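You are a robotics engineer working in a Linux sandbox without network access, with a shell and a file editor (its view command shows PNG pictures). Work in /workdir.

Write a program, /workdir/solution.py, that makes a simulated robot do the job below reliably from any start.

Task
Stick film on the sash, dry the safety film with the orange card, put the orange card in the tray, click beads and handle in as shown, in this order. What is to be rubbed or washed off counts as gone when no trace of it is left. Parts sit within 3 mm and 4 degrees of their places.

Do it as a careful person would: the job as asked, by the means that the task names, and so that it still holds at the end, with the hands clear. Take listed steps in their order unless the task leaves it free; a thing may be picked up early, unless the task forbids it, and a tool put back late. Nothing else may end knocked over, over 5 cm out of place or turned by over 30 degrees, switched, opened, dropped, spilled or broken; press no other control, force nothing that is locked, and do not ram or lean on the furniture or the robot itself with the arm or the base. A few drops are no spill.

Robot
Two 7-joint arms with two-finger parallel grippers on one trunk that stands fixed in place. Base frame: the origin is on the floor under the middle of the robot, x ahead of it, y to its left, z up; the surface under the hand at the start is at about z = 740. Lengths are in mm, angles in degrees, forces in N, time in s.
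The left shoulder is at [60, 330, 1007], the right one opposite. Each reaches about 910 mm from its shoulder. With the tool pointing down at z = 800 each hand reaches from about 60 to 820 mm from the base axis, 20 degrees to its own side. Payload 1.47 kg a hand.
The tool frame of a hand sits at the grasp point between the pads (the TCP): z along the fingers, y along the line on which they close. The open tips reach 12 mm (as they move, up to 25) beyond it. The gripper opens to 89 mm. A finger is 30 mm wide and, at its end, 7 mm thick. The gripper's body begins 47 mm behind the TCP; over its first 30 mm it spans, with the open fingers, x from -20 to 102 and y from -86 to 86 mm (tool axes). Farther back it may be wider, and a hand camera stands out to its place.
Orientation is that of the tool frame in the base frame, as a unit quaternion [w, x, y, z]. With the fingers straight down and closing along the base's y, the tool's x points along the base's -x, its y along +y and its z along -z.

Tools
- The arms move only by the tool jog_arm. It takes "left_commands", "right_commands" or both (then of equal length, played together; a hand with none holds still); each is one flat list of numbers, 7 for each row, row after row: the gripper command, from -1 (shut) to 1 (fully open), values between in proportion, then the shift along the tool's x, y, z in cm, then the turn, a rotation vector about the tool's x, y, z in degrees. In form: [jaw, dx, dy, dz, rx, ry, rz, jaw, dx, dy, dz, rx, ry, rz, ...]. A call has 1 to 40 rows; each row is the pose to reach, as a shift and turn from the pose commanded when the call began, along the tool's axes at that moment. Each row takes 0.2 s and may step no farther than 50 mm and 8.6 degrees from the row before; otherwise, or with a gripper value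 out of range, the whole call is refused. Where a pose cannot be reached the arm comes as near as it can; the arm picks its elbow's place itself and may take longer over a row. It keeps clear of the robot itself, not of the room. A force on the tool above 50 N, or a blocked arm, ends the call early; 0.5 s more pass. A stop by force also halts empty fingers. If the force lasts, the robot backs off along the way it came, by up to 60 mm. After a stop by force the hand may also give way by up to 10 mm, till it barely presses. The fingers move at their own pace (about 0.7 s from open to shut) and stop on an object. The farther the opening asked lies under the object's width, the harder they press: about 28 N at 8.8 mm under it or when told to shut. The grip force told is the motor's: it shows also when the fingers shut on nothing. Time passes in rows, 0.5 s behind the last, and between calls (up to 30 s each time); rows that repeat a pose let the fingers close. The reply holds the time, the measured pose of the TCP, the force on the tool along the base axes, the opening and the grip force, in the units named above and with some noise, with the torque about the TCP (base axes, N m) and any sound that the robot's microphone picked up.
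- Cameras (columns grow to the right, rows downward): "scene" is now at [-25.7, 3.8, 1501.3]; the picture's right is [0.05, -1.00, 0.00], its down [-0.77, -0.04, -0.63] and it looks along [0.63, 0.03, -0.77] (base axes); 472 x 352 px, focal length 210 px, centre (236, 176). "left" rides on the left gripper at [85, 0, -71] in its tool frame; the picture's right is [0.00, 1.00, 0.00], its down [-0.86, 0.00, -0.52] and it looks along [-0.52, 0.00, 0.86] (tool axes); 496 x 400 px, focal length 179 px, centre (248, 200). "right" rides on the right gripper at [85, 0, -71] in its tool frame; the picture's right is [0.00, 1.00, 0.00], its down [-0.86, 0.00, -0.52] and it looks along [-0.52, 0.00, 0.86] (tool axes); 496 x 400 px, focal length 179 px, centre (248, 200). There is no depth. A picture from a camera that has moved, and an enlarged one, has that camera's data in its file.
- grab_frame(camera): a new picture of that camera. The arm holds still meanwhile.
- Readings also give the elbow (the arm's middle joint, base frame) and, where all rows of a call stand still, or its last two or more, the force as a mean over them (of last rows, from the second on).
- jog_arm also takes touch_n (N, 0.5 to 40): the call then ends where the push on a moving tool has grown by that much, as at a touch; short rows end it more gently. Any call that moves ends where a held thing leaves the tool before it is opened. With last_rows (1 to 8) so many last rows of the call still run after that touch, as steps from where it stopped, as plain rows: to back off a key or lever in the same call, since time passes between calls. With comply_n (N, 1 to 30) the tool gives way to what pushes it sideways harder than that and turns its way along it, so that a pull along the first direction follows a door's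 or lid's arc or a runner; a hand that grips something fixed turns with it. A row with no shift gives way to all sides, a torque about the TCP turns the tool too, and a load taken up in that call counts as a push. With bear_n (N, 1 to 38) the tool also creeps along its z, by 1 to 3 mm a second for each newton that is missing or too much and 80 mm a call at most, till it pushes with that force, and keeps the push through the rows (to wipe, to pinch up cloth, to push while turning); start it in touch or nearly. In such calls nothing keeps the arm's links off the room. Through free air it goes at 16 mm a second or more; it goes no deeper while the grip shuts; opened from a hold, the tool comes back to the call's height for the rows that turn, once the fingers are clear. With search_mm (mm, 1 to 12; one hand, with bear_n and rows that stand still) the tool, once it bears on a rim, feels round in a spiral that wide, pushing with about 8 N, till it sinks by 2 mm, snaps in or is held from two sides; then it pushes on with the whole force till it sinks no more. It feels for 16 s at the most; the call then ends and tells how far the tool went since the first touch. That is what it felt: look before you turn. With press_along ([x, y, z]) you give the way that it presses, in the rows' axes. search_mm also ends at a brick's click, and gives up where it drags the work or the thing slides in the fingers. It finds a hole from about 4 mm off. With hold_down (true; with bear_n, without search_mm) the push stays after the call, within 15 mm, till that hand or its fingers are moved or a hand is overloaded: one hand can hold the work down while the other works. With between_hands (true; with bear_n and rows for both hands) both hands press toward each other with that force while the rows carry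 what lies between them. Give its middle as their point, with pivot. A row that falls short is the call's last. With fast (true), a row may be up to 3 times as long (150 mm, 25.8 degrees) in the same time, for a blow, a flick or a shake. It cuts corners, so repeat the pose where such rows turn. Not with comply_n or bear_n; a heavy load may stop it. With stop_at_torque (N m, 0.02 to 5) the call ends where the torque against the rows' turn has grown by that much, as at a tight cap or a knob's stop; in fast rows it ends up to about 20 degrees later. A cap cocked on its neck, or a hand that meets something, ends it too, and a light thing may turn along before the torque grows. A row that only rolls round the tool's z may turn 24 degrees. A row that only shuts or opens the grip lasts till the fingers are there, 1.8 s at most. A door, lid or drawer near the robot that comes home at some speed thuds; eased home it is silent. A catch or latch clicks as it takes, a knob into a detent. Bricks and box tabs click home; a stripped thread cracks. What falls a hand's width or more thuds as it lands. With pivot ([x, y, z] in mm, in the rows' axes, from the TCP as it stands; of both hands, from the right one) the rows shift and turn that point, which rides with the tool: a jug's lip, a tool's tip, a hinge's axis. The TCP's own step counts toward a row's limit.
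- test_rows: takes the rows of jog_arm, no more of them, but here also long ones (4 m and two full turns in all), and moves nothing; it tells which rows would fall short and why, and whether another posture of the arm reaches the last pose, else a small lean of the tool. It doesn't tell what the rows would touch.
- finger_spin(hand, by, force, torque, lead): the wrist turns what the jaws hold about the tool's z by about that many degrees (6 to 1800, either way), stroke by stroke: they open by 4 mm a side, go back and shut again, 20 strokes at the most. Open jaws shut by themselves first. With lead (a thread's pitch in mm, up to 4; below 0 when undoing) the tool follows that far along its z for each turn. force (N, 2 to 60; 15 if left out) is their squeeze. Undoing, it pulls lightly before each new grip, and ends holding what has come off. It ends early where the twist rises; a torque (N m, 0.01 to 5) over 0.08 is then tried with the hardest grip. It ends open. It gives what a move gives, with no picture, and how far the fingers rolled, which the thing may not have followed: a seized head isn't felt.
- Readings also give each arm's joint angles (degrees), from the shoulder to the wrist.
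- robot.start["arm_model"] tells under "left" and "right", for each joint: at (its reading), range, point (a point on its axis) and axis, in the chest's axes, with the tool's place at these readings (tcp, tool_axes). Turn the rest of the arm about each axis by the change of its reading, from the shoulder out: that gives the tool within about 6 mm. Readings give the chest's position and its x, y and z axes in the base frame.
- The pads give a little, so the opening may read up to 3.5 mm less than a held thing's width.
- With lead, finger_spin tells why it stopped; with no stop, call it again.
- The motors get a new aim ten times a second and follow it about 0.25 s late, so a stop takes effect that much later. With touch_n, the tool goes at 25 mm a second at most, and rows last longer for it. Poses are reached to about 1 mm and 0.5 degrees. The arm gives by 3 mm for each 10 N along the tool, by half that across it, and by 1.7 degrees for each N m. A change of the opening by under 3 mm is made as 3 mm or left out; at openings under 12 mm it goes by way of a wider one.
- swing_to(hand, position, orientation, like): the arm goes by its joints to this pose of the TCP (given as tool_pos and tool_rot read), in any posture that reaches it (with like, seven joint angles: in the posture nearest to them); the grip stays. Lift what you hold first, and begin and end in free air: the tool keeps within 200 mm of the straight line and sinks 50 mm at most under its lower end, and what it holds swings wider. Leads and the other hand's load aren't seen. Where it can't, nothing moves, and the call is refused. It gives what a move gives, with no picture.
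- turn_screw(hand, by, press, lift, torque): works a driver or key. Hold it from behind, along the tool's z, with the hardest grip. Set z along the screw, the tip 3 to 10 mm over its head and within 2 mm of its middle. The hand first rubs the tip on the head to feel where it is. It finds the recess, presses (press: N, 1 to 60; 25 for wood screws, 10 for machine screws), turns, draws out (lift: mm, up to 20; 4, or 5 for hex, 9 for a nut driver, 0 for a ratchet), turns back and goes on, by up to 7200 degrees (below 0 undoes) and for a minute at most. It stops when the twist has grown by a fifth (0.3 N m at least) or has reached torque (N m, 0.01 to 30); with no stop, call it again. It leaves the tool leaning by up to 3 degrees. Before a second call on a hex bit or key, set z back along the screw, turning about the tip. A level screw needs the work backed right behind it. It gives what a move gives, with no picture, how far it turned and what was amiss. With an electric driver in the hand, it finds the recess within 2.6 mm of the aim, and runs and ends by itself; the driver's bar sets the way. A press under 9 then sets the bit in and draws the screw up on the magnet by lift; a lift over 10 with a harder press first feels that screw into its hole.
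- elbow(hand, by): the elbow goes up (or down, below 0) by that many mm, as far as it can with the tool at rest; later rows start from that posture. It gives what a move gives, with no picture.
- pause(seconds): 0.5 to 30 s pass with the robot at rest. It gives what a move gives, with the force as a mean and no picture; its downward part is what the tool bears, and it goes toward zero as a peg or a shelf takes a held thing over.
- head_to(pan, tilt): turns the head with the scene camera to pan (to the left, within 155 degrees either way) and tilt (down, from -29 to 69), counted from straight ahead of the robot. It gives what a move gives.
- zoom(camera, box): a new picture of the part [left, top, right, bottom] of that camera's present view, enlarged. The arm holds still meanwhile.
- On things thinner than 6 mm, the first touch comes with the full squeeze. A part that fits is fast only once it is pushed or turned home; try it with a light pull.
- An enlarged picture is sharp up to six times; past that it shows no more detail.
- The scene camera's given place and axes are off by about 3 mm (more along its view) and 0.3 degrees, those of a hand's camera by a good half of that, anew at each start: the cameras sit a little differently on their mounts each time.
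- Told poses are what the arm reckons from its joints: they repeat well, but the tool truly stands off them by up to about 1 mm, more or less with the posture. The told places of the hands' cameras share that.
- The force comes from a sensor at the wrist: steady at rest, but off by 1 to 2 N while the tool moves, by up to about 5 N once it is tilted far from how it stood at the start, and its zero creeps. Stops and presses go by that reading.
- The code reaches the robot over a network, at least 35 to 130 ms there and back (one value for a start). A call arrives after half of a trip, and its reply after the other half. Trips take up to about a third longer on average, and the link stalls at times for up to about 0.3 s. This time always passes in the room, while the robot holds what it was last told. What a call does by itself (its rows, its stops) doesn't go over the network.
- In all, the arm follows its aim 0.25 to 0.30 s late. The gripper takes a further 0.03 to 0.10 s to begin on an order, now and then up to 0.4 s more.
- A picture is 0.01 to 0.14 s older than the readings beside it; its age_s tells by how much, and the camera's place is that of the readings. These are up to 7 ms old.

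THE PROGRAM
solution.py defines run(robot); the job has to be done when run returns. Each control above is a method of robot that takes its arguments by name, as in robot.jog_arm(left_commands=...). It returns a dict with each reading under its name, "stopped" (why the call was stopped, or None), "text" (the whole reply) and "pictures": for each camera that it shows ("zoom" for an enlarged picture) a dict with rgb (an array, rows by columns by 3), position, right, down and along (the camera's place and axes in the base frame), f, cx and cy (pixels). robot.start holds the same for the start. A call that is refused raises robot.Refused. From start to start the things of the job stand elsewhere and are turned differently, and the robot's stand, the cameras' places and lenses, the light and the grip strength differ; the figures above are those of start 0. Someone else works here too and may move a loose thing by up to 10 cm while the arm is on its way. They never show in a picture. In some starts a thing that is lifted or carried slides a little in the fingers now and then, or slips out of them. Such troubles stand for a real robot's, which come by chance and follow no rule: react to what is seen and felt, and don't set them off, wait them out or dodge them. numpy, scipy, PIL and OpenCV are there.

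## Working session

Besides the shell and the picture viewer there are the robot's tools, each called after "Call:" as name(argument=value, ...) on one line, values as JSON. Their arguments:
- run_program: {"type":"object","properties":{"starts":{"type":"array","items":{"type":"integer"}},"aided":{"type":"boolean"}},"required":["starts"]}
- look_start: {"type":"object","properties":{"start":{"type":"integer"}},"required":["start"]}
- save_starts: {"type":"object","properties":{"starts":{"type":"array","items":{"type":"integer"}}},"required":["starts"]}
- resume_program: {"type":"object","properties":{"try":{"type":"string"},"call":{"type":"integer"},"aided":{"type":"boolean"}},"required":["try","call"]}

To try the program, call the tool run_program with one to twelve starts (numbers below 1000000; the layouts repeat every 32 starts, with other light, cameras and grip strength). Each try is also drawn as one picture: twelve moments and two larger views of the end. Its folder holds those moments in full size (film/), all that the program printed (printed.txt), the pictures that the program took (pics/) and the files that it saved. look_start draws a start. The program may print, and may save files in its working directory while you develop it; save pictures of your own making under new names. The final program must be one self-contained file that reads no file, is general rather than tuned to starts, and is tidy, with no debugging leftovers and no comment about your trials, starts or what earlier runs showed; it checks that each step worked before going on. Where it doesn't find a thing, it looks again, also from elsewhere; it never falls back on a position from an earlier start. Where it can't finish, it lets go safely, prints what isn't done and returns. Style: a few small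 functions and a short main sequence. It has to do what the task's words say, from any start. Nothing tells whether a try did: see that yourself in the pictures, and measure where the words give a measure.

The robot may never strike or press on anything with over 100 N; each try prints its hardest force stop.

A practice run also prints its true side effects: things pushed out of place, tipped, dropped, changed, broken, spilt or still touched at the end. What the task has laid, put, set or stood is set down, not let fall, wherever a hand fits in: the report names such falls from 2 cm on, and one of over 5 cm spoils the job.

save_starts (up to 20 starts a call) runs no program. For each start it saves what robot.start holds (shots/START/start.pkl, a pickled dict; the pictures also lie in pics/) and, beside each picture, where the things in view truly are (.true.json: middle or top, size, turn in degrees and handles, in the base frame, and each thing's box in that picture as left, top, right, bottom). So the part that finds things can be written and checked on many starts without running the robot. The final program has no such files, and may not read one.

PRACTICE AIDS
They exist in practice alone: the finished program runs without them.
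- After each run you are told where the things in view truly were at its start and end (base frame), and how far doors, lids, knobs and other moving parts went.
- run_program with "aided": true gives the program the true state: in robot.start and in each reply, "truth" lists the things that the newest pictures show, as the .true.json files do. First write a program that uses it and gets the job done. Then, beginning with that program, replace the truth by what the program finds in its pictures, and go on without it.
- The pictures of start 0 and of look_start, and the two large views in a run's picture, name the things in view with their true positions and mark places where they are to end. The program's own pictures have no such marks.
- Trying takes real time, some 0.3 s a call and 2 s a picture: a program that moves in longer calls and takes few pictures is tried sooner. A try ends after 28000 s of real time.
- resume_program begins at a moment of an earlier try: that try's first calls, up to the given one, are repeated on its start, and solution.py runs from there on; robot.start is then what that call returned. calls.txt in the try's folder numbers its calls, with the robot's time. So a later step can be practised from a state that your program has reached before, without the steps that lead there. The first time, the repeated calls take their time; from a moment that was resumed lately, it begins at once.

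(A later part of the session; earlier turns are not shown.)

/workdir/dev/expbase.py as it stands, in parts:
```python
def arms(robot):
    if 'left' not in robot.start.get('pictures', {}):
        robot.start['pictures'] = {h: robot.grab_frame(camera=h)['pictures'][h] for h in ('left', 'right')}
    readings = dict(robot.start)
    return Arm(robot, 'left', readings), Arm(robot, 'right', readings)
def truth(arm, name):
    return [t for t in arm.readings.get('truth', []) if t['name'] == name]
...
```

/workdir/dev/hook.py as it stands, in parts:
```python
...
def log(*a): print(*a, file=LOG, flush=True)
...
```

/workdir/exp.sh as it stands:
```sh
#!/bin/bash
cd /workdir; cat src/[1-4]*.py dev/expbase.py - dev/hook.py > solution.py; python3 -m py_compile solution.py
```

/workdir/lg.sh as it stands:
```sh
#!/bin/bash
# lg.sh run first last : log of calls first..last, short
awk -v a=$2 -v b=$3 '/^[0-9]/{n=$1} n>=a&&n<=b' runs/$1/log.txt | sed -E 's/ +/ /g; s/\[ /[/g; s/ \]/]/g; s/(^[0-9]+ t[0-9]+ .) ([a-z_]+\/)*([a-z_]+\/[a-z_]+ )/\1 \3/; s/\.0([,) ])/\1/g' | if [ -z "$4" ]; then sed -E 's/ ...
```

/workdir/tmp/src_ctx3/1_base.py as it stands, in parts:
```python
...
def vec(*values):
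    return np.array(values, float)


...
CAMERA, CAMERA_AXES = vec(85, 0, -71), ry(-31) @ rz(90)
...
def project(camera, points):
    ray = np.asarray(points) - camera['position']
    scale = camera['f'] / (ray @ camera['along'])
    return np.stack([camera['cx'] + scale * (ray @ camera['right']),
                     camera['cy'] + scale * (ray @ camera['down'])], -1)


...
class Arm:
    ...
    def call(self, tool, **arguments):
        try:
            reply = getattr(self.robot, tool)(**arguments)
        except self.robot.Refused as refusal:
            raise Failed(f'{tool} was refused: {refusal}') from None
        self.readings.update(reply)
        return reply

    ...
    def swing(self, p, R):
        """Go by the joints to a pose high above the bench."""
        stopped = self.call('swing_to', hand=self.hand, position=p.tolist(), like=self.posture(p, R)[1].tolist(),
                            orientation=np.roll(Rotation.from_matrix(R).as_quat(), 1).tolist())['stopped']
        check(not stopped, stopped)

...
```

```bash
cd /workdir && ./lg.sh 037_start7 17 50 q; echo; ./lg.sh 037_start0 24 56 | cut -c1-150
```

```text
17 t29 l look_down/picture [547.2 -32.4 981.3] F [0 0 0] gap 88.8 q [20 22 16 90 4 63 -57] 
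 match 0.84 [541. -98. 0.] 778.3
 refine [542.64 -99.42 0.22] 1.0058
18 t32 l look_down/swing [431.6 200.9 1073.1] F [0 0 0] gap 88.8 q [15 -26 5 128 -2 67 21] 
19 t32 l look_down/go [431.6 200.7 1073.1] F [0 0 0] gap 88.8 q [15 -26 6 128 -2 67 21] 
20 t32 l look_down/picture [431.6 200.7 1073.1] F [0 0 0] gap 88.8 q [15 -26 6 128 -2 67 21] 
 match 0.79 [610. 210.7 0.] 790.3
21 t34 l look_down/swing [542. 211. 933.5] F [0 0 0] gap 88.8 q [12 0 3 127 -4 42 18] 
22 t35 l look_down/go [541.8 211. 933.3] F [0 0 0] gap 88.8 q [12 0 3 127 -4 42 18] 
23 t35 l look_down/picture [541.8 211. 933.3] F [0 0 0] gap 88.8 q [12 0 3 127 -4 42 18] 
 match 0.81 [610. 210.7 0.] 790.3
 refine [610.81 210.67 0.23] 1.0
 refine [594.27 210.66 0.16] 1.0
24 t37 l peel_film/grip [541.9 210. 932.5] F [0 0 0] gap 36 q [12 0 3 127 -5 42 19] 
25 t41 l peel_film/swing [495.4 279.2 912.] F [0 0 0] gap 36 q [6 -12 -4 147 -148 5 -120] 
26 t42 l peel_film/go [507.9 279.8 822.] F [0 0 0] gap 36 q [13 4 -6 146 -165 20 -100] 
27 t44 l peel_film/go [534.4 279.1 800.3] F [0 0 0] gap 36 q [13 11 -6 141 -167 22 -97] 
28 t45 l peel_film/go [535.8 280.2 820.2] F [0 0 0] gap 36 q [13 8 -6 141 -165 19 -99] 
 T safety film (594, 210, 797) -90 0 (790, 804) rel [-71. 19. 59.]
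29 t46 l peel_film/go [535.6 279.4 819.2] F [0 0 0] gap 36 q [13 8 -6 141 -167 19 -98] 
 T safety film (594, 210, 797) -90 0 (790, 803) rel [-69. 21. 59.]
30 t48 l peel_film/grip [535.6 279.4 819.4] F [0 0 0] gap 0.4 q [13 8 -6 141 -166 19 -98] 
 T safety film (594, 210, 805) -90 0 (790, 820) rel [-69. 27. 54.]
31 t49 l peel_film/go [534.2 272. 827.7] F [2 -2 -10] gap 0.4 q [19 7 -8 144 -144 28 -125] 
 T safety film (594, 210, 812) -90 0 (790, 835) rel [-64. 34. 49.]
32 t50 l peel_film/go [531.8 260.8 836.3] F [6 -7 -18] gap 1.3 q [23 6 -6 149 -138 42 -136] 
 T safety film (594, 209, 820) -90 0 (790, 850) rel [-53. 38. 50.]
33 t53 l peel_film/go [525.4 255.3 873.1] F [0 0 0] gap 0.4 q [26 6 -4 158 -149 67 -133] 
 T safety film (588, 187, 846) -86 52 (776, 917) rel [-73. 28. 57.]
34 t56 l peel_film/go [525.7 219.8 918.6] F [0 0 0] gap 0.4 q [28 2 -3 160 -154 74 -147] 
 T safety film (583, 150, 885) -80 74 (785, 986) rel [-70. 32. 57.]
35 t59 l peel_film/go [525.6 183. 942.2] F [0 0 0] gap 0.4 q [31 0 0 157 -146 71 -168] 
 T safety film (576, 120, 894) -84 80 (784, 1004) rel [-71. 37. 50.]
36 t64 l peel_film/go [525.3 141.6 953.8] F [0 0 0] gap 0.4 q [-54 -46 93 148 -135 39 -154] 
 T safety film (567, 101, 896) -66 92 (790, 1002) rel [-64. 30. 42.]
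37 t66 l peel_film/go [526.2 141.8 975.5] F [0 0 0] gap 0.4 q [-51 -45 87 148 -137 36 -156] 
 T safety film (563, 100, 915) -83 88 (807, 1024) rel [-67. 31. 37.]
38 t68 l lay_film/go [499.5 -6.6 974.3] F [0 0 0] gap 0.4 q [-49 -79 87 131 -95 5 -175] 
 T safety film (538, -48, 914) -73 90 (805, 1022) rel [-67. 30. 38.]
39 t69 l lay_film/go [499.6 -6.4 974.3] F [0 0 0] gap 0.4 q [-49 -80 87 131 -95 4 -175] 
 T safety film (538, -48, 914) -74 90 (805, 1022) rel [-67. 30. 38.]
40 t70 l lay_film/go [499.6 -6.4 974.2] F [0 0 0] gap 0.4 q [-49 -80 87 131 -95 4 -175] 
41 t71 l lay_film/go [499.5 -7.5 973.1] F [0 0 0] gap 0.4 q [-49 -81 86 131 -94 3 -175] 
 T safety film (538, -49, 912) -74 90 (804, 1021) rel [-67. 30. 38.]
42 t72 l lay_film/go [499.6 -7.5 972.4] F [0 0 0] gap 0.4 q [-49 -82 86 130 -93 2 -174] 
 T safety film (538, -50, 912) -75 90 (803, 1021) rel [-67. 31. 38.]
43 t73 l lay_film/go [499.6 -7.6 972.3] F [0 0 0] gap 0.4 q [-49 -82 86 130 -93 2 -174] 
 T safety film (538, -50, 912) -74 90 (803, 1021) rel [-67. 30. 38.]
44 t74 l lay_film/go [499.6 -7.6 972.3] F [0 0 0] gap 0.4 q [-49 -82 86 130 -93 2 -174] 
 T safety film (537, -50, 912) -75 90 (803, 1021) rel [-67. 31. 37.]
45 t75 l lay_film/go [499.6 -7.6 972.3] F [0 0 0] gap 0.4 q [-49 -82 86 130 -93 2 -174] 
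46 t76 l lay_film/feel {'t': 4} [499.6 -7.6 972.3] F [0 0 0] gap 0.4 q [-49 -82 86 130 -93 2 -174] 
47 t77 r release_film/grip [300. -450. 1049.9] F [0 0 0] gap 0 q [-1 -45 -17 138 -12 85 -13] 
48 t79 r touch_film/swing [572.7 -49.6 904.4] F [-2 -11 8] gap 0 q [28 25 0 95 1 60 28] 
 T safety film (532, -36, 901) -92 92 (797, 1005) rel [-41. -14. 4.]
49 t81 r touch_film/go [571.9 -41.9 840.3] F [4 0 -1] gap 0 q [28 30 1 97 2 53 27] stopped in row 3 (right hand): the force on the tool passed its limit at 50 N (the readings are from after the stop);
 T safety film (512, -36, 903) -106 101 (800, 1005) rel [-61. -8. -61.]

24 t33 l peel_film/grip [590.9 210.1 934.1] F [0 0 1] gap 36 
25 t36 l peel_film/swing [544.8 280.2 912.3] F [0 0 2] gap 36 
26 t37 l peel_film/go [557.2 279.1 822.1] F [1 0 2] gap 36 
27 t38 l peel_film/go [583.6 279.7 800.] F [0 0 1] gap 36 
28 t40 l peel_film/go [585.7 279.4 819.6] F [0 0 2] gap 36 
 T safety film (644, 210, 797) -90 0 (790, 804) rel [-69. 20. 59.]
29 t40 l peel_film/go [584.9 280.7 820.1] F [0 0 2] gap 36 
 T safety film (644, 210, 797) -90 0 (790, 803) rel [-71. 20. 60.]
30 t42 l peel_film/grip [584.9 280.7 820.3] F [0 0 2] gap 0.4 
 T safety film (644, 210, 805) -90 0 (790, 820) rel [-71. 26. 55.]
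31 t43 l peel_film/go [583.2 273.7 831.1] F [0 2 2] gap 0.4 
 T safety film (644, 210, 813) -90 4 (790, 836) rel [-66. 32. 51.]
32 t44 l peel_film/go [581. 261.7 841.] F [1 0 2] gap 0.4 
 T safety film (645, 206, 820) -90 9 (787, 852) rel [-59. 36. 54.]
33 t46 l peel_film/go [576.4 252.6 864.5] F [2 -1 3] gap 0.4 
 T safety film (645, 200, 834) -91 36 (789, 880) rel [-60. 19. 66.]
34 t50 l peel_film/go [574.7 221.2 918.4] F [0 0 2] gap 0.4 
 T safety film (645, 173, 869) -83 64 (790, 947) rel [-69. 5. 70.]
35 t53 l peel_film/go [574.5 182.9 941.4] F [0 0 2] gap 0.4 
 T safety film (645, 149, 881) -82 75 (790, 972) rel [-69. 5. 70.]
36 t56 l peel_film/go [575.1 141.4 955.1] F [1 0 3] gap 0.4 
 T safety film (643, 120, 888) -75 86 (790, 986) rel [-70. 10. 68.]
37 t57 l peel_film/go [574.6 142.6 974.7] F [0 0 2] gap 0.4 
 T safety film (646, 129, 905) -22 90 (805, 1005) rel [-71. 2. 71.]
38 t62 l lay_film/go [519.9 -158.7 975.2] F [1 0 3] gap 0.4 
 T safety film (589, -177, 906) -65 87 (806, 1007) rel [-71. 6. 69.]
39 t64 l lay_film/go [520.8 -157.3 933.7] F [1 0 3] gap 0.4 
 T safety film (591, -176, 866) -90 82 (766, 965) rel [-70. 6. 70.]
40 t66 l lay_film/go [520.7 -127. 919.9] F [0 0 2] gap 0.4 
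 T safety film (591, -161, 858) -94 59 (766, 950) rel [-71. 5. 70.]
41 t68 l lay_film/go [520.1 -89.1 896.3] F [0 0 3] gap 0.4 
 T safety film (591, -135, 846) -94 40 (766, 925) rel [-68. 3. 71.]
42 t71 l lay_film/go [521.9 -56.4 844.2] F [1 0 3] gap 0.4 
 T safety film (590, -108, 813) -90 45 (766, 860) rel [-60. 18. 66.]
43 t73 l lay_film/go [527.1 -44.6 818.7] F [-1 4 2] gap 0.4 
 T safety film (591, -100, 798) -90 13 (766, 830) rel [-59. 36. 53.]
44 t74 l lay_film/go [529.9 -35.7 808.6] F [0 4 1] gap 0.4 
 T safety film (591, -99, 790) -90 6 (766, 814) rel [-66. 32. 52.]
45 t75 l lay_film/go [531.3 -31.1 809.4] F [0 3 3] gap 0.4 
 T safety film (591, -101, 788) -90 19 (766, 809) rel [-70. 22. 59.]
46 t76 l lay_film/feel {'t': 4} [531.3 -29.4 802.5] F [0 4 2] gap 0.4 
 T safety film (591, -100, 784) -90 8 (766, 802) rel [-71. 24. 57.]
47 t78 r release_film/grip [299.9 -449.6 1050.] F [0 0 0] gap 0 
48 t80 r touch_film/swing [618.6 -43.4 900.3] F [0 -1 0] gap 0 
49 t82 r touch_film/go [620.8 -45.9 826.5] F [0 0 0] gap 0 
50 t85 r touch_film/feel {'t': 3} [619.6 -44.5 795.5] F [-1 0 1] gap 0 TOUCH
 T safety film (591, -100, 784) -90 6 (766, 801) rel [-28. 56. 11.]
51 t86 r release_film/press {'b': 10} [620. -44.3 795.] F [-3 -2 10] gap 0 
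52 t87 l release_film/grip [531.6 -28.9 801.7] F [0 0 2] gap 12 
 T safety film (591, -100, 781) -90 0 (766, 795) rel [-71. 23. 58.]
53 t90 l release_film/go [493.4 -29.6 833.7] F [0 0 1] gap 12 
 T safety film (591, -100, 767) -90 0 (766, 767) rel [-71. 13. 117.]
54 t91 l rise/go [493.4 -29.7 863.7] F [0 0 2] gap 12 
55 t92 l rise/go [493.2 -29.8 910.7] F [0 0 2] gap 12 
56 t95 l park/swing [299.1 450.5 1050.3] F [0 1 0] gap 12 
```

View /workdir/runs/037_start7/film.png

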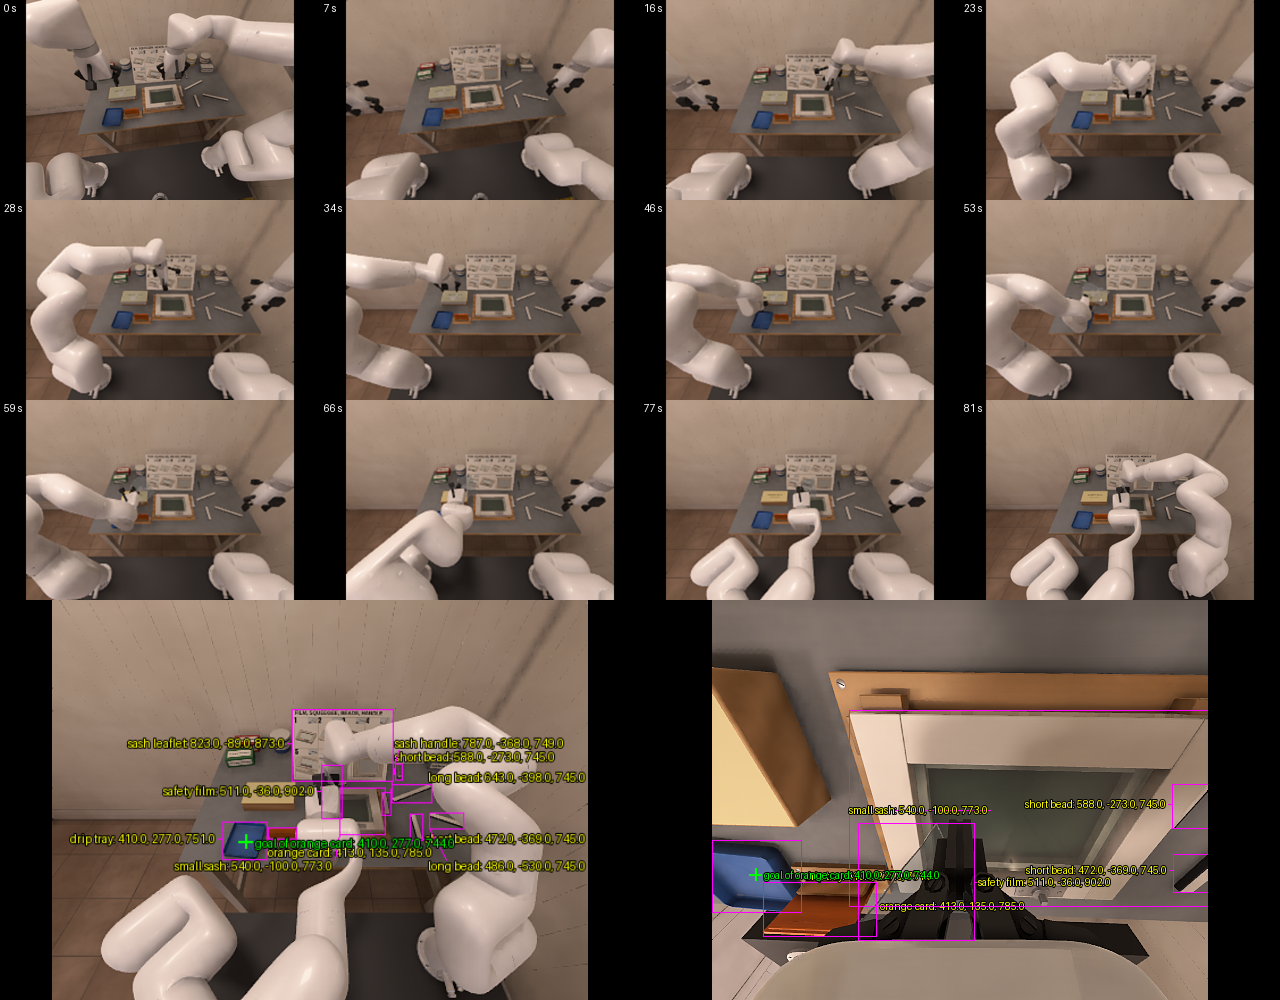

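```bash
cd /workdir && ./exp.sh <<'E'
def run(robot):
    left, right = arms(robot)
    left.opening = 0
    c = vec(*truth(left,'safety film')[0]['centre']) if truth(left,'safety film') else left.p+vec(60,0,-60)
    log(left.readings.get('truth'))
    for k,(eye,) in enumerate([(c+vec(-20,-260,30),),(c+vec(0,-120,240),)]):
        a = (c-eye)/np.linalg.norm(c-eye)
        r = vec(-1,0,0); r = r - a*(r@a); r/=np.linalg.norm(r); r=-r if np.cross(a,r)[2]>0 else r
        d = np.cross(a,r)
        R = np.c_[r,d,a] @ CAMERA_AXES.T
        right.swing(eye - R@CAMERA, R)
        right.call('zoom', camera='right', box=[140,100,356,300])
    s = robot.grab_frame(camera='scene')['pictures']['scene']
    u,v = project(s, c)
    robot.zoom(camera='scene', box=[int(u-45),int(v-40),int(u+45),int(v+40)])
E
```

```text
(no output)
```

Call:
resume_program(try="037_start7", call=35, aided=true)

```text
start 7: the program ran to its end; ended at 60 s after 3 calls; force stops 0; side effects: sash film is still touched; picture: runs/038_start7/film.png
truly, at the start (base frame, mm): safety film middle [594.0, 210.0, 790.0], turned -90.0 degrees; orange card middle [413.0, 135.0, 785.0], turned -90.0 degrees; tray top [410.0, 277.0, 744.0], turned -96.0 degrees; long bead middle [643.0, -398.0, 745.0], turned 114.0 degrees; short bead middle [472.0, -369.0, 745.0], turned 89.0 degrees; long bead middle [486.0, -530.0, 745.0], turned 65.0 degrees; short bead middle [588.0, -273.0, 745.0], turned -93.0 degrees; sash handle middle [787.0, -368.0, 749.0], turned 175.0 degrees; small sash middle [540.0, -100.0, 773.0], turned -90.0 degrees; drip tray middle [410.0, 277.0, 751.0], turned -96.0 degrees; sash leaflet middle [823.0, -89.0, 873.0], turned -91.0 degrees
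truly, at the end (base frame, mm): safety film middle [555.0, 117.0, 895.0], turned -98.0 degrees; orange card middle [413.0, 135.0, 785.0], turned -90.0 degrees; long bead middle [643.0, -398.0, 745.0], turned 114.0 degrees; short bead middle [472.0, -369.0, 745.0], turned 89.0 degrees; long bead middle [486.0, -530.0, 745.0], turned 65.0 degrees; short bead middle [588.0, -273.0, 745.0], turned -93.0 degrees; sash handle middle [787.0, -368.0, 749.0], turned 175.0 degrees; drip tray middle [410.0, 277.0, 751.0], turned -96.0 degrees; small sash middle [540.0, -100.0, 773.0], turned -90.0 degrees; sash leaflet middle [823.0, -89.0, 873.0], turned -91.0 degrees; glazing packer box middle [860.0, 390.0, 766.0], turned -81.0 degrees
GAVE UP swing_to was refused: it found no way there; nothing moved
```

```bash
cd /workdir && cat runs/038_start7/log.txt | cut -c1-400; ls runs/038_start7/pics runs/038_start7/film; python3 - <<'E'
from PIL import Image
import glob
fs=sorted(glob.glob('runs/037_start7/film/*'))
print(fs)
E
```

```text
[{'name': 'safety film', 'centre': [554.0, 116.0, 895.0], 'size': [196.0, 136.0, 0.0], 'yaw': -99.0, 'tilt': 85, 'foot_top_z': [780.0, 1010.0]}, {'name': 'orange card', 'centre': [413.0, 135.0, 785.0], 'size': [100.0, 8.0, 72.0], 'yaw': -90.0, 'tilt': 5, 'foot_top_z': [749.0, 821.0]}, {'name': 'tray', 'top': [410.0, 277.0, 744.0], 'size': [116.0, 130.0], 'yaw': -96.0}, {'name': 'long bead', 'centr
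runs/038_start7/film:
00_0s.png
01_7s.png
02_13s.png
03_20s.png
04_25s.png
05_32s.png
06_37s.png
07_42s.png
08_47s.png
09_52s.png
10_59s.png
11_60s.png

runs/038_start7/pics:
047_left.json
047_left.png
048_right.json
048_right.png
['runs/037_start7/film/00_0s.png', 'runs/037_start7/film/01_7s.png', 'runs/037_start7/film/02_16s.png', 'runs/037_start7/film/03_23s.png', 'runs/037_start7/film/04_28s.png', 'runs/037_start7/film/05_34s.png', 'runs/037_start7/film/06_46s.png', 'runs/037_start7/film/07_53s.png', 'runs/037_start7/film/08_59s.png', 'runs/037_start7/film/09_66s.png', 'runs/037_start7/film/10_77s.png', 'runs/037_start7/film/11_81s.png']
```

View /workdir/runs/038_start7/film.png

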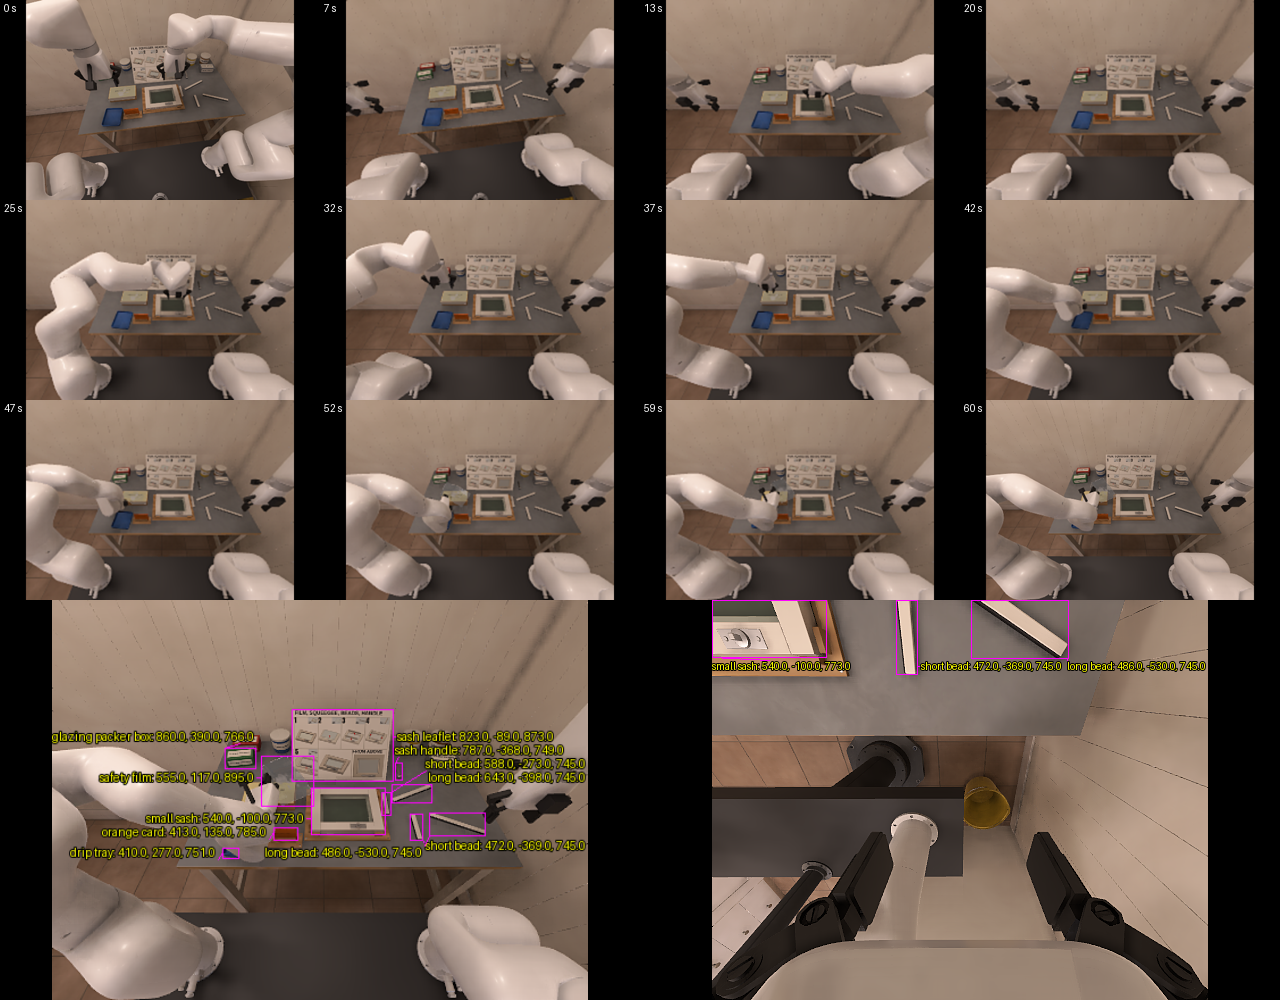

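```bash
cd /workdir && for r in 031_start0 031_start2 031_start9 031_start13; do echo == $r; grep -n "" runs/$r/log.txt | sed -n '/peel\|run/,$p' | head -0; awk '/gap 0\.[1-9]|gap 1\.|T safety/' runs/$r/log.txt | sed -E 's/ +/ /g; s/ q \[[^]]*\]//' | cut -c1-120 | head -26; done; ls runs/031_start0
```

```text
== 031_start0
 T safety film (644.0, 210.0, 790.0) -90.0 0 (790.0, 791.0) rel [ 343. -660. 260.]
 T safety film (644.0, 210.0, 798.0) -90.0 0 (790.0, 806.0) rel [-73. 17. 56.]
 T safety film (644.0, 210.0, 803.0) -90.0 0 (790.0, 816.0) rel [-73. 24. 55.]
23 t34 l [585.4 282.8 820.6] F [-2 -1 2] gap 0.4 
 T safety film (644.0, 210.0, 805.0) -90.0 0 (790.0, 821.0) rel [-73. 26. 55.]
 T safety film (644.0, 210.0, 797.0) -90.0 0 (790.0, 804.0) rel [-74. 18. 60.]
 T safety film (644.0, 210.0, 797.0) -90.0 0 (790.0, 805.0) rel [-73. 17. 54.]
28 t43 l [587.3 282.7 818.8] F [ 1 -3 2] gap 0.4 
 T safety film (644.0, 210.0, 805.0) -90.0 0 (790.0, 820.0) rel [-73. 26. 52.]
 T safety film (644.0, 210.0, 796.0) -90.0 0 (790.0, 803.0) rel [-74. 18. 58.]
 T safety film (644.0, 210.0, 790.0) -90.0 0 (789.0, 791.0) rel [-74. 27. 47.]
33 t51 l [586. 284.4 820.5] F [0 2 2] gap 0.4 
38 t58 l [586.4 282.1 819.8] F [1 1 2] gap 0.4 
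 T safety film (644.0, 210.0, 797.0) -90.0 0 (790.0, 803.0) rel [-71. 19. 59.]
43 t66 l [587. 283.1 818.4] F [2 2 2] gap 0.4 
 T safety film (644.0, 210.0, 796.0) -90.0 0 (790.0, 802.0) rel [-72. 20. 60.]
 T safety film (644.0, 210.0, 803.0) -90.0 0 (790.0, 817.0) rel [-73. 23. 54.]
48 t74 l [586.6 282.3 818.9] F [ 1 -2 2] gap 0.4 
 T safety film (644.0, 210.0, 791.0) -90.0 0 (790.0, 792.0) rel [-72. 29. 46.]
 T safety film (644.0, 210.0, 802.0) -90.0 0 (790.0, 815.0) rel [-72. 24. 56.]
53 t82 l [585.1 282.1 819.9] F [2 2 2] gap 0.4 
 T safety film (644.0, 210.0, 795.0) -90.0 0 (790.0, 801.0) rel [-72. 19. 61.]
58 t90 l [585.8 282.3 819.6] F [1 0 2] gap 0.4 
63 t98 l [585.9 282. 819.7] F [0 0 2] gap 0.4 
68 t106 l [586.2 281.5 819.9] F [ 1 -2 2] gap 0.4 
73 t113 l [586.4 283.5 819.4] F [4 1 2] gap 0.4 
== 031_start2
 T safety film (644.0, 310.0, 790.0) -90.0 0 (790.0, 791.0) rel [ 342. -761. 262.]
 T safety film (644.0, 310.0, 797.0) -90.0 0 (790.0, 804.0) rel [-70. 18. 55.]
 T safety film (644.0, 310.0, 802.0) -90.0 0 (790.0, 815.0) rel [-70. 23. 54.]
23 t33 l [586.2 380. 819.2] F [ 5 -1 0] gap 0.5 
 T safety film (644.0, 310.0, 805.0) -90.0 0 (790.0, 819.0) rel [-71. 26. 53.]
 T safety film (644.0, 310.0, 795.0) -90.0 0 (790.0, 801.0) rel [-70. 18. 59.]
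28 t41 l [587.1 381.1 819.4] F [3 0 0] gap 0.5 
 T safety film (644.0, 310.0, 805.0) -90.0 0 (790.0, 820.0) rel [-71. 26. 53.]
 T safety film (644.0, 310.0, 790.0) -90.0 0 (789.0, 791.0) rel [-70. 26. 45.]
 T safety film (644.0, 310.0, 798.0) -90.0 0 (790.0, 806.0) rel [-70. 16. 55.]
 T safety film (644.0, 310.0, 803.0) -90.0 0 (790.0, 817.0) rel [-70. 22. 53.]
33 t49 l [588.1 380. 819.7] F [3 0 0] gap 0.5 
 T safety film (644.0, 310.0, 805.0) -90.0 0 (790.0, 821.0) rel [-70. 25. 52.]
 T safety film (644.0, 310.0, 802.0) -90.0 0 (790.0, 814.0) rel [-72. 24. 53.]
38 t57 l [587.7 381.6 818.7] F [3 1 0] gap 0.5 
43 t65 l [587. 381.3 819. ] F [3 0 0] gap 0.5 
 T safety film (644.0, 310.0, 798.0) -90.0 0 (790.0, 807.0) rel [-69. 16. 54.]
 T safety film (644.0, 310.0, 804.0) -90.0 0 (790.0, 817.0) rel [-70. 22. 53.]
48 t72 l [586.8 380.1 819.7] F [1 0 0] gap 0.5 
 T safety film (644.0, 310.0, 796.0) -90.0 0 (790.0, 803.0) rel [-70. 17. 60.]
 T safety film (644.0, 310.0, 797.0) -90.0 0 (790.0, 805.0) rel [-71. 16. 56.]
 T safety film (644.0, 310.0, 803.0) -90.0 0 (790.0, 816.0) rel [-72. 23. 56.]
53 t80 l [585.8 381.8 820.5] F [2 2 0] gap 0.5 
 T safety film (644.0, 310.0, 796.0) -90.0 0 (790.0, 802.0) rel [-71. 19. 60.]
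58 t88 l [586.9 381.7 820. ] F [ 3 -1 1] gap 0.5 
 T safety film (644.0, 310.0, 795.0) -90.0 0 (790.0, 800.0) rel [-72. 20. 60.]
== 031_start9
 T safety film (694.0, 310.0, 790.0) -90.0 0 (790.0, 791.0) rel [ 392. -761. 259.]
 T safety film (694.0, 310.0, 797.0) -90.0 0 (790.0, 805.0) rel [-73. 16. 56.]
 T safety film (694.0, 310.0, 803.0) -90.0 0 (790.0, 816.0) rel [-73. 22. 55.]
23 t34 l [636. 383.1 820.3] F [ 2 -1 0] gap 0.4 
 T safety film (694.0, 310.0, 805.0) -90.0 0 (790.0, 820.0) rel [-73. 25. 54.]
 T safety film (694.0, 310.0, 795.0) -90.0 0 (790.0, 801.0) rel [-73. 19. 61.]
 T safety film (694.0, 310.0, 797.0) -90.0 0 (790.0, 804.0) rel [-73. 17. 56.]
 T safety film (694.0, 310.0, 802.0) -90.0 0 (790.0, 814.0) rel [-73. 24. 56.]
28 t42 l [634.9 383.9 820.7] F [1 0 1] gap 0.4 
 T safety film (694.0, 310.0, 795.0) -90.0 0 (790.0, 800.0) rel [-74. 19. 62.]
 T safety film (694.0, 310.0, 802.0) -90.0 0 (790.0, 815.0) rel [-73. 23. 55.]
33 t50 l [637. 382.9 819.5] F [ 3 -1 0] gap 0.4 
 T safety film (694.0, 310.0, 796.0) -90.0 0 (790.0, 802.0) rel [-73. 18. 60.]
 T safety film (694.0, 310.0, 796.0) -90.0 0 (790.0, 803.0) rel [-72. 18. 56.]
38 t58 l [636.7 383. 819.2] F [3 0 0] gap 0.4 
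 T safety film (694.0, 310.0, 794.0) -90.0 0 (790.0, 799.0) rel [-73. 20. 61.]
43 t66 l [635.6 382.7 820.5] F [2 0 0] gap 0.4 
48 t74 l [635.4 382.1 820.5] F [4 0 0] gap 0.4 
53 t82 l [636.6 381. 819.3] F [2 1 1] gap 0.4 
 T safety film (694.0, 310.0, 790.0) -90.0 0 (789.0, 792.0) rel [-73. 29. 45.]
58 t91 l [636.8 383. 819.2] F [2 0 2] gap 0.4 
63 t98 l [636.4 382.5 820.4] F [ 3 -1 0] gap 0.4 
 T safety film (694.0, 310.0, 796.0) -90.0 0 (790.0, 801.0) rel [-72. 19. 61.]
68 t106 l [636.5 381.6 819.5] F [2 0 2] gap 0.4 
 T safety film (694.0, 310.0, 805.0) -90.0 0 (790.0, 819.0) rel [-72. 26. 54.]
73 t114 l [636.5 382.9 819.7] F [2 2 2] gap 0.4 
== 031_start13
 T safety film (694.0, 160.0, 790.0) -90.0 0 (790.0, 791.0) rel [ 392. -613. 257.]
 T safety film (694.0, 160.0, 797.0) -90.0 0 (790.0, 805.0) rel [-72. 18. 56.]
 T safety film (694.0, 160.0, 802.0) -90.0 0 (790.0, 815.0) rel [-72. 24. 56.]
23 t38 l [635.5 232.8 819.2] F [-1 1 0] gap 0.4 
 T safety film (694.0, 160.0, 805.0) -90.0 0 (790.0, 820.0) rel [-73. 26. 54.]
 T safety film (694.0, 160.0, 795.0) -90.0 0 (790.0, 801.0) rel [-73. 18. 61.]
 T safety film (694.0, 160.0, 790.0) -90.0 0 (789.0, 791.0) rel [-72. 27. 47.]
 T safety film (694.0, 160.0, 798.0) -90.0 0 (790.0, 805.0) rel [-71. 17. 55.]
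 T safety film (694.0, 160.0, 803.0) -90.0 0 (790.0, 816.0) rel [-73. 24. 56.]
28 t47 l [635.1 232.3 820.7] F [-5 4 0] gap 0.4 
 T safety film (694.0, 160.0, 805.0) -90.0 0 (790.0, 821.0) rel [-72. 26. 55.]
 T safety film (694.0, 160.0, 796.0) -90.0 0 (790.0, 803.0) rel [-71. 19. 61.]
33 t55 l [634.8 233. 819.4] F [0 2 1] gap 0.4 
 T safety film (694.0, 160.0, 805.0) -90.0 0 (790.0, 819.0) rel [-73. 27. 55.]
 T safety film (694.0, 160.0, 795.0) -90.0 0 (790.0, 800.0) rel [-73. 21. 61.]
 T safety film (694.0, 160.0, 798.0) -90.0 0 (790.0, 806.0) rel [-73. 17. 55.]
 T safety film (694.0, 160.0, 803.0) -90.0 0 (790.0, 817.0) rel [-73. 22. 55.]
38 t64 l [636.4 232.8 819.7] F [-3 3 0] gap 0.4 
 T safety film (694.0, 160.0, 797.0) -90.0 0 (790.0, 804.0) rel [-72. 18. 59.]
43 t72 l [635.5 232.8 819.8] F [-3 -1 0] gap 0.4 
 T safety film (694.0, 160.0, 796.0) -90.0 0 (790.0, 802.0) rel [-75. 19. 60.]
48 t80 l [636.2 233.1 819.9] F [-2 -1 0] gap 0.4 
53 t88 l [636.2 233. 819.5] F [-3 2 0] gap 0.4 
58 t96 l [636.4 231.4 818.5] F [-1 2 0] gap 0.4 
63 t105 l [635.3 232.6 819.1] F [-1 1 0] gap 0.4 
68 t113 l [636.4 233.4 819.8] F [-2 4 0] gap 0.4 
calls.txt
film
film.png
log.txt
pics
printed.txt
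solution.py
```

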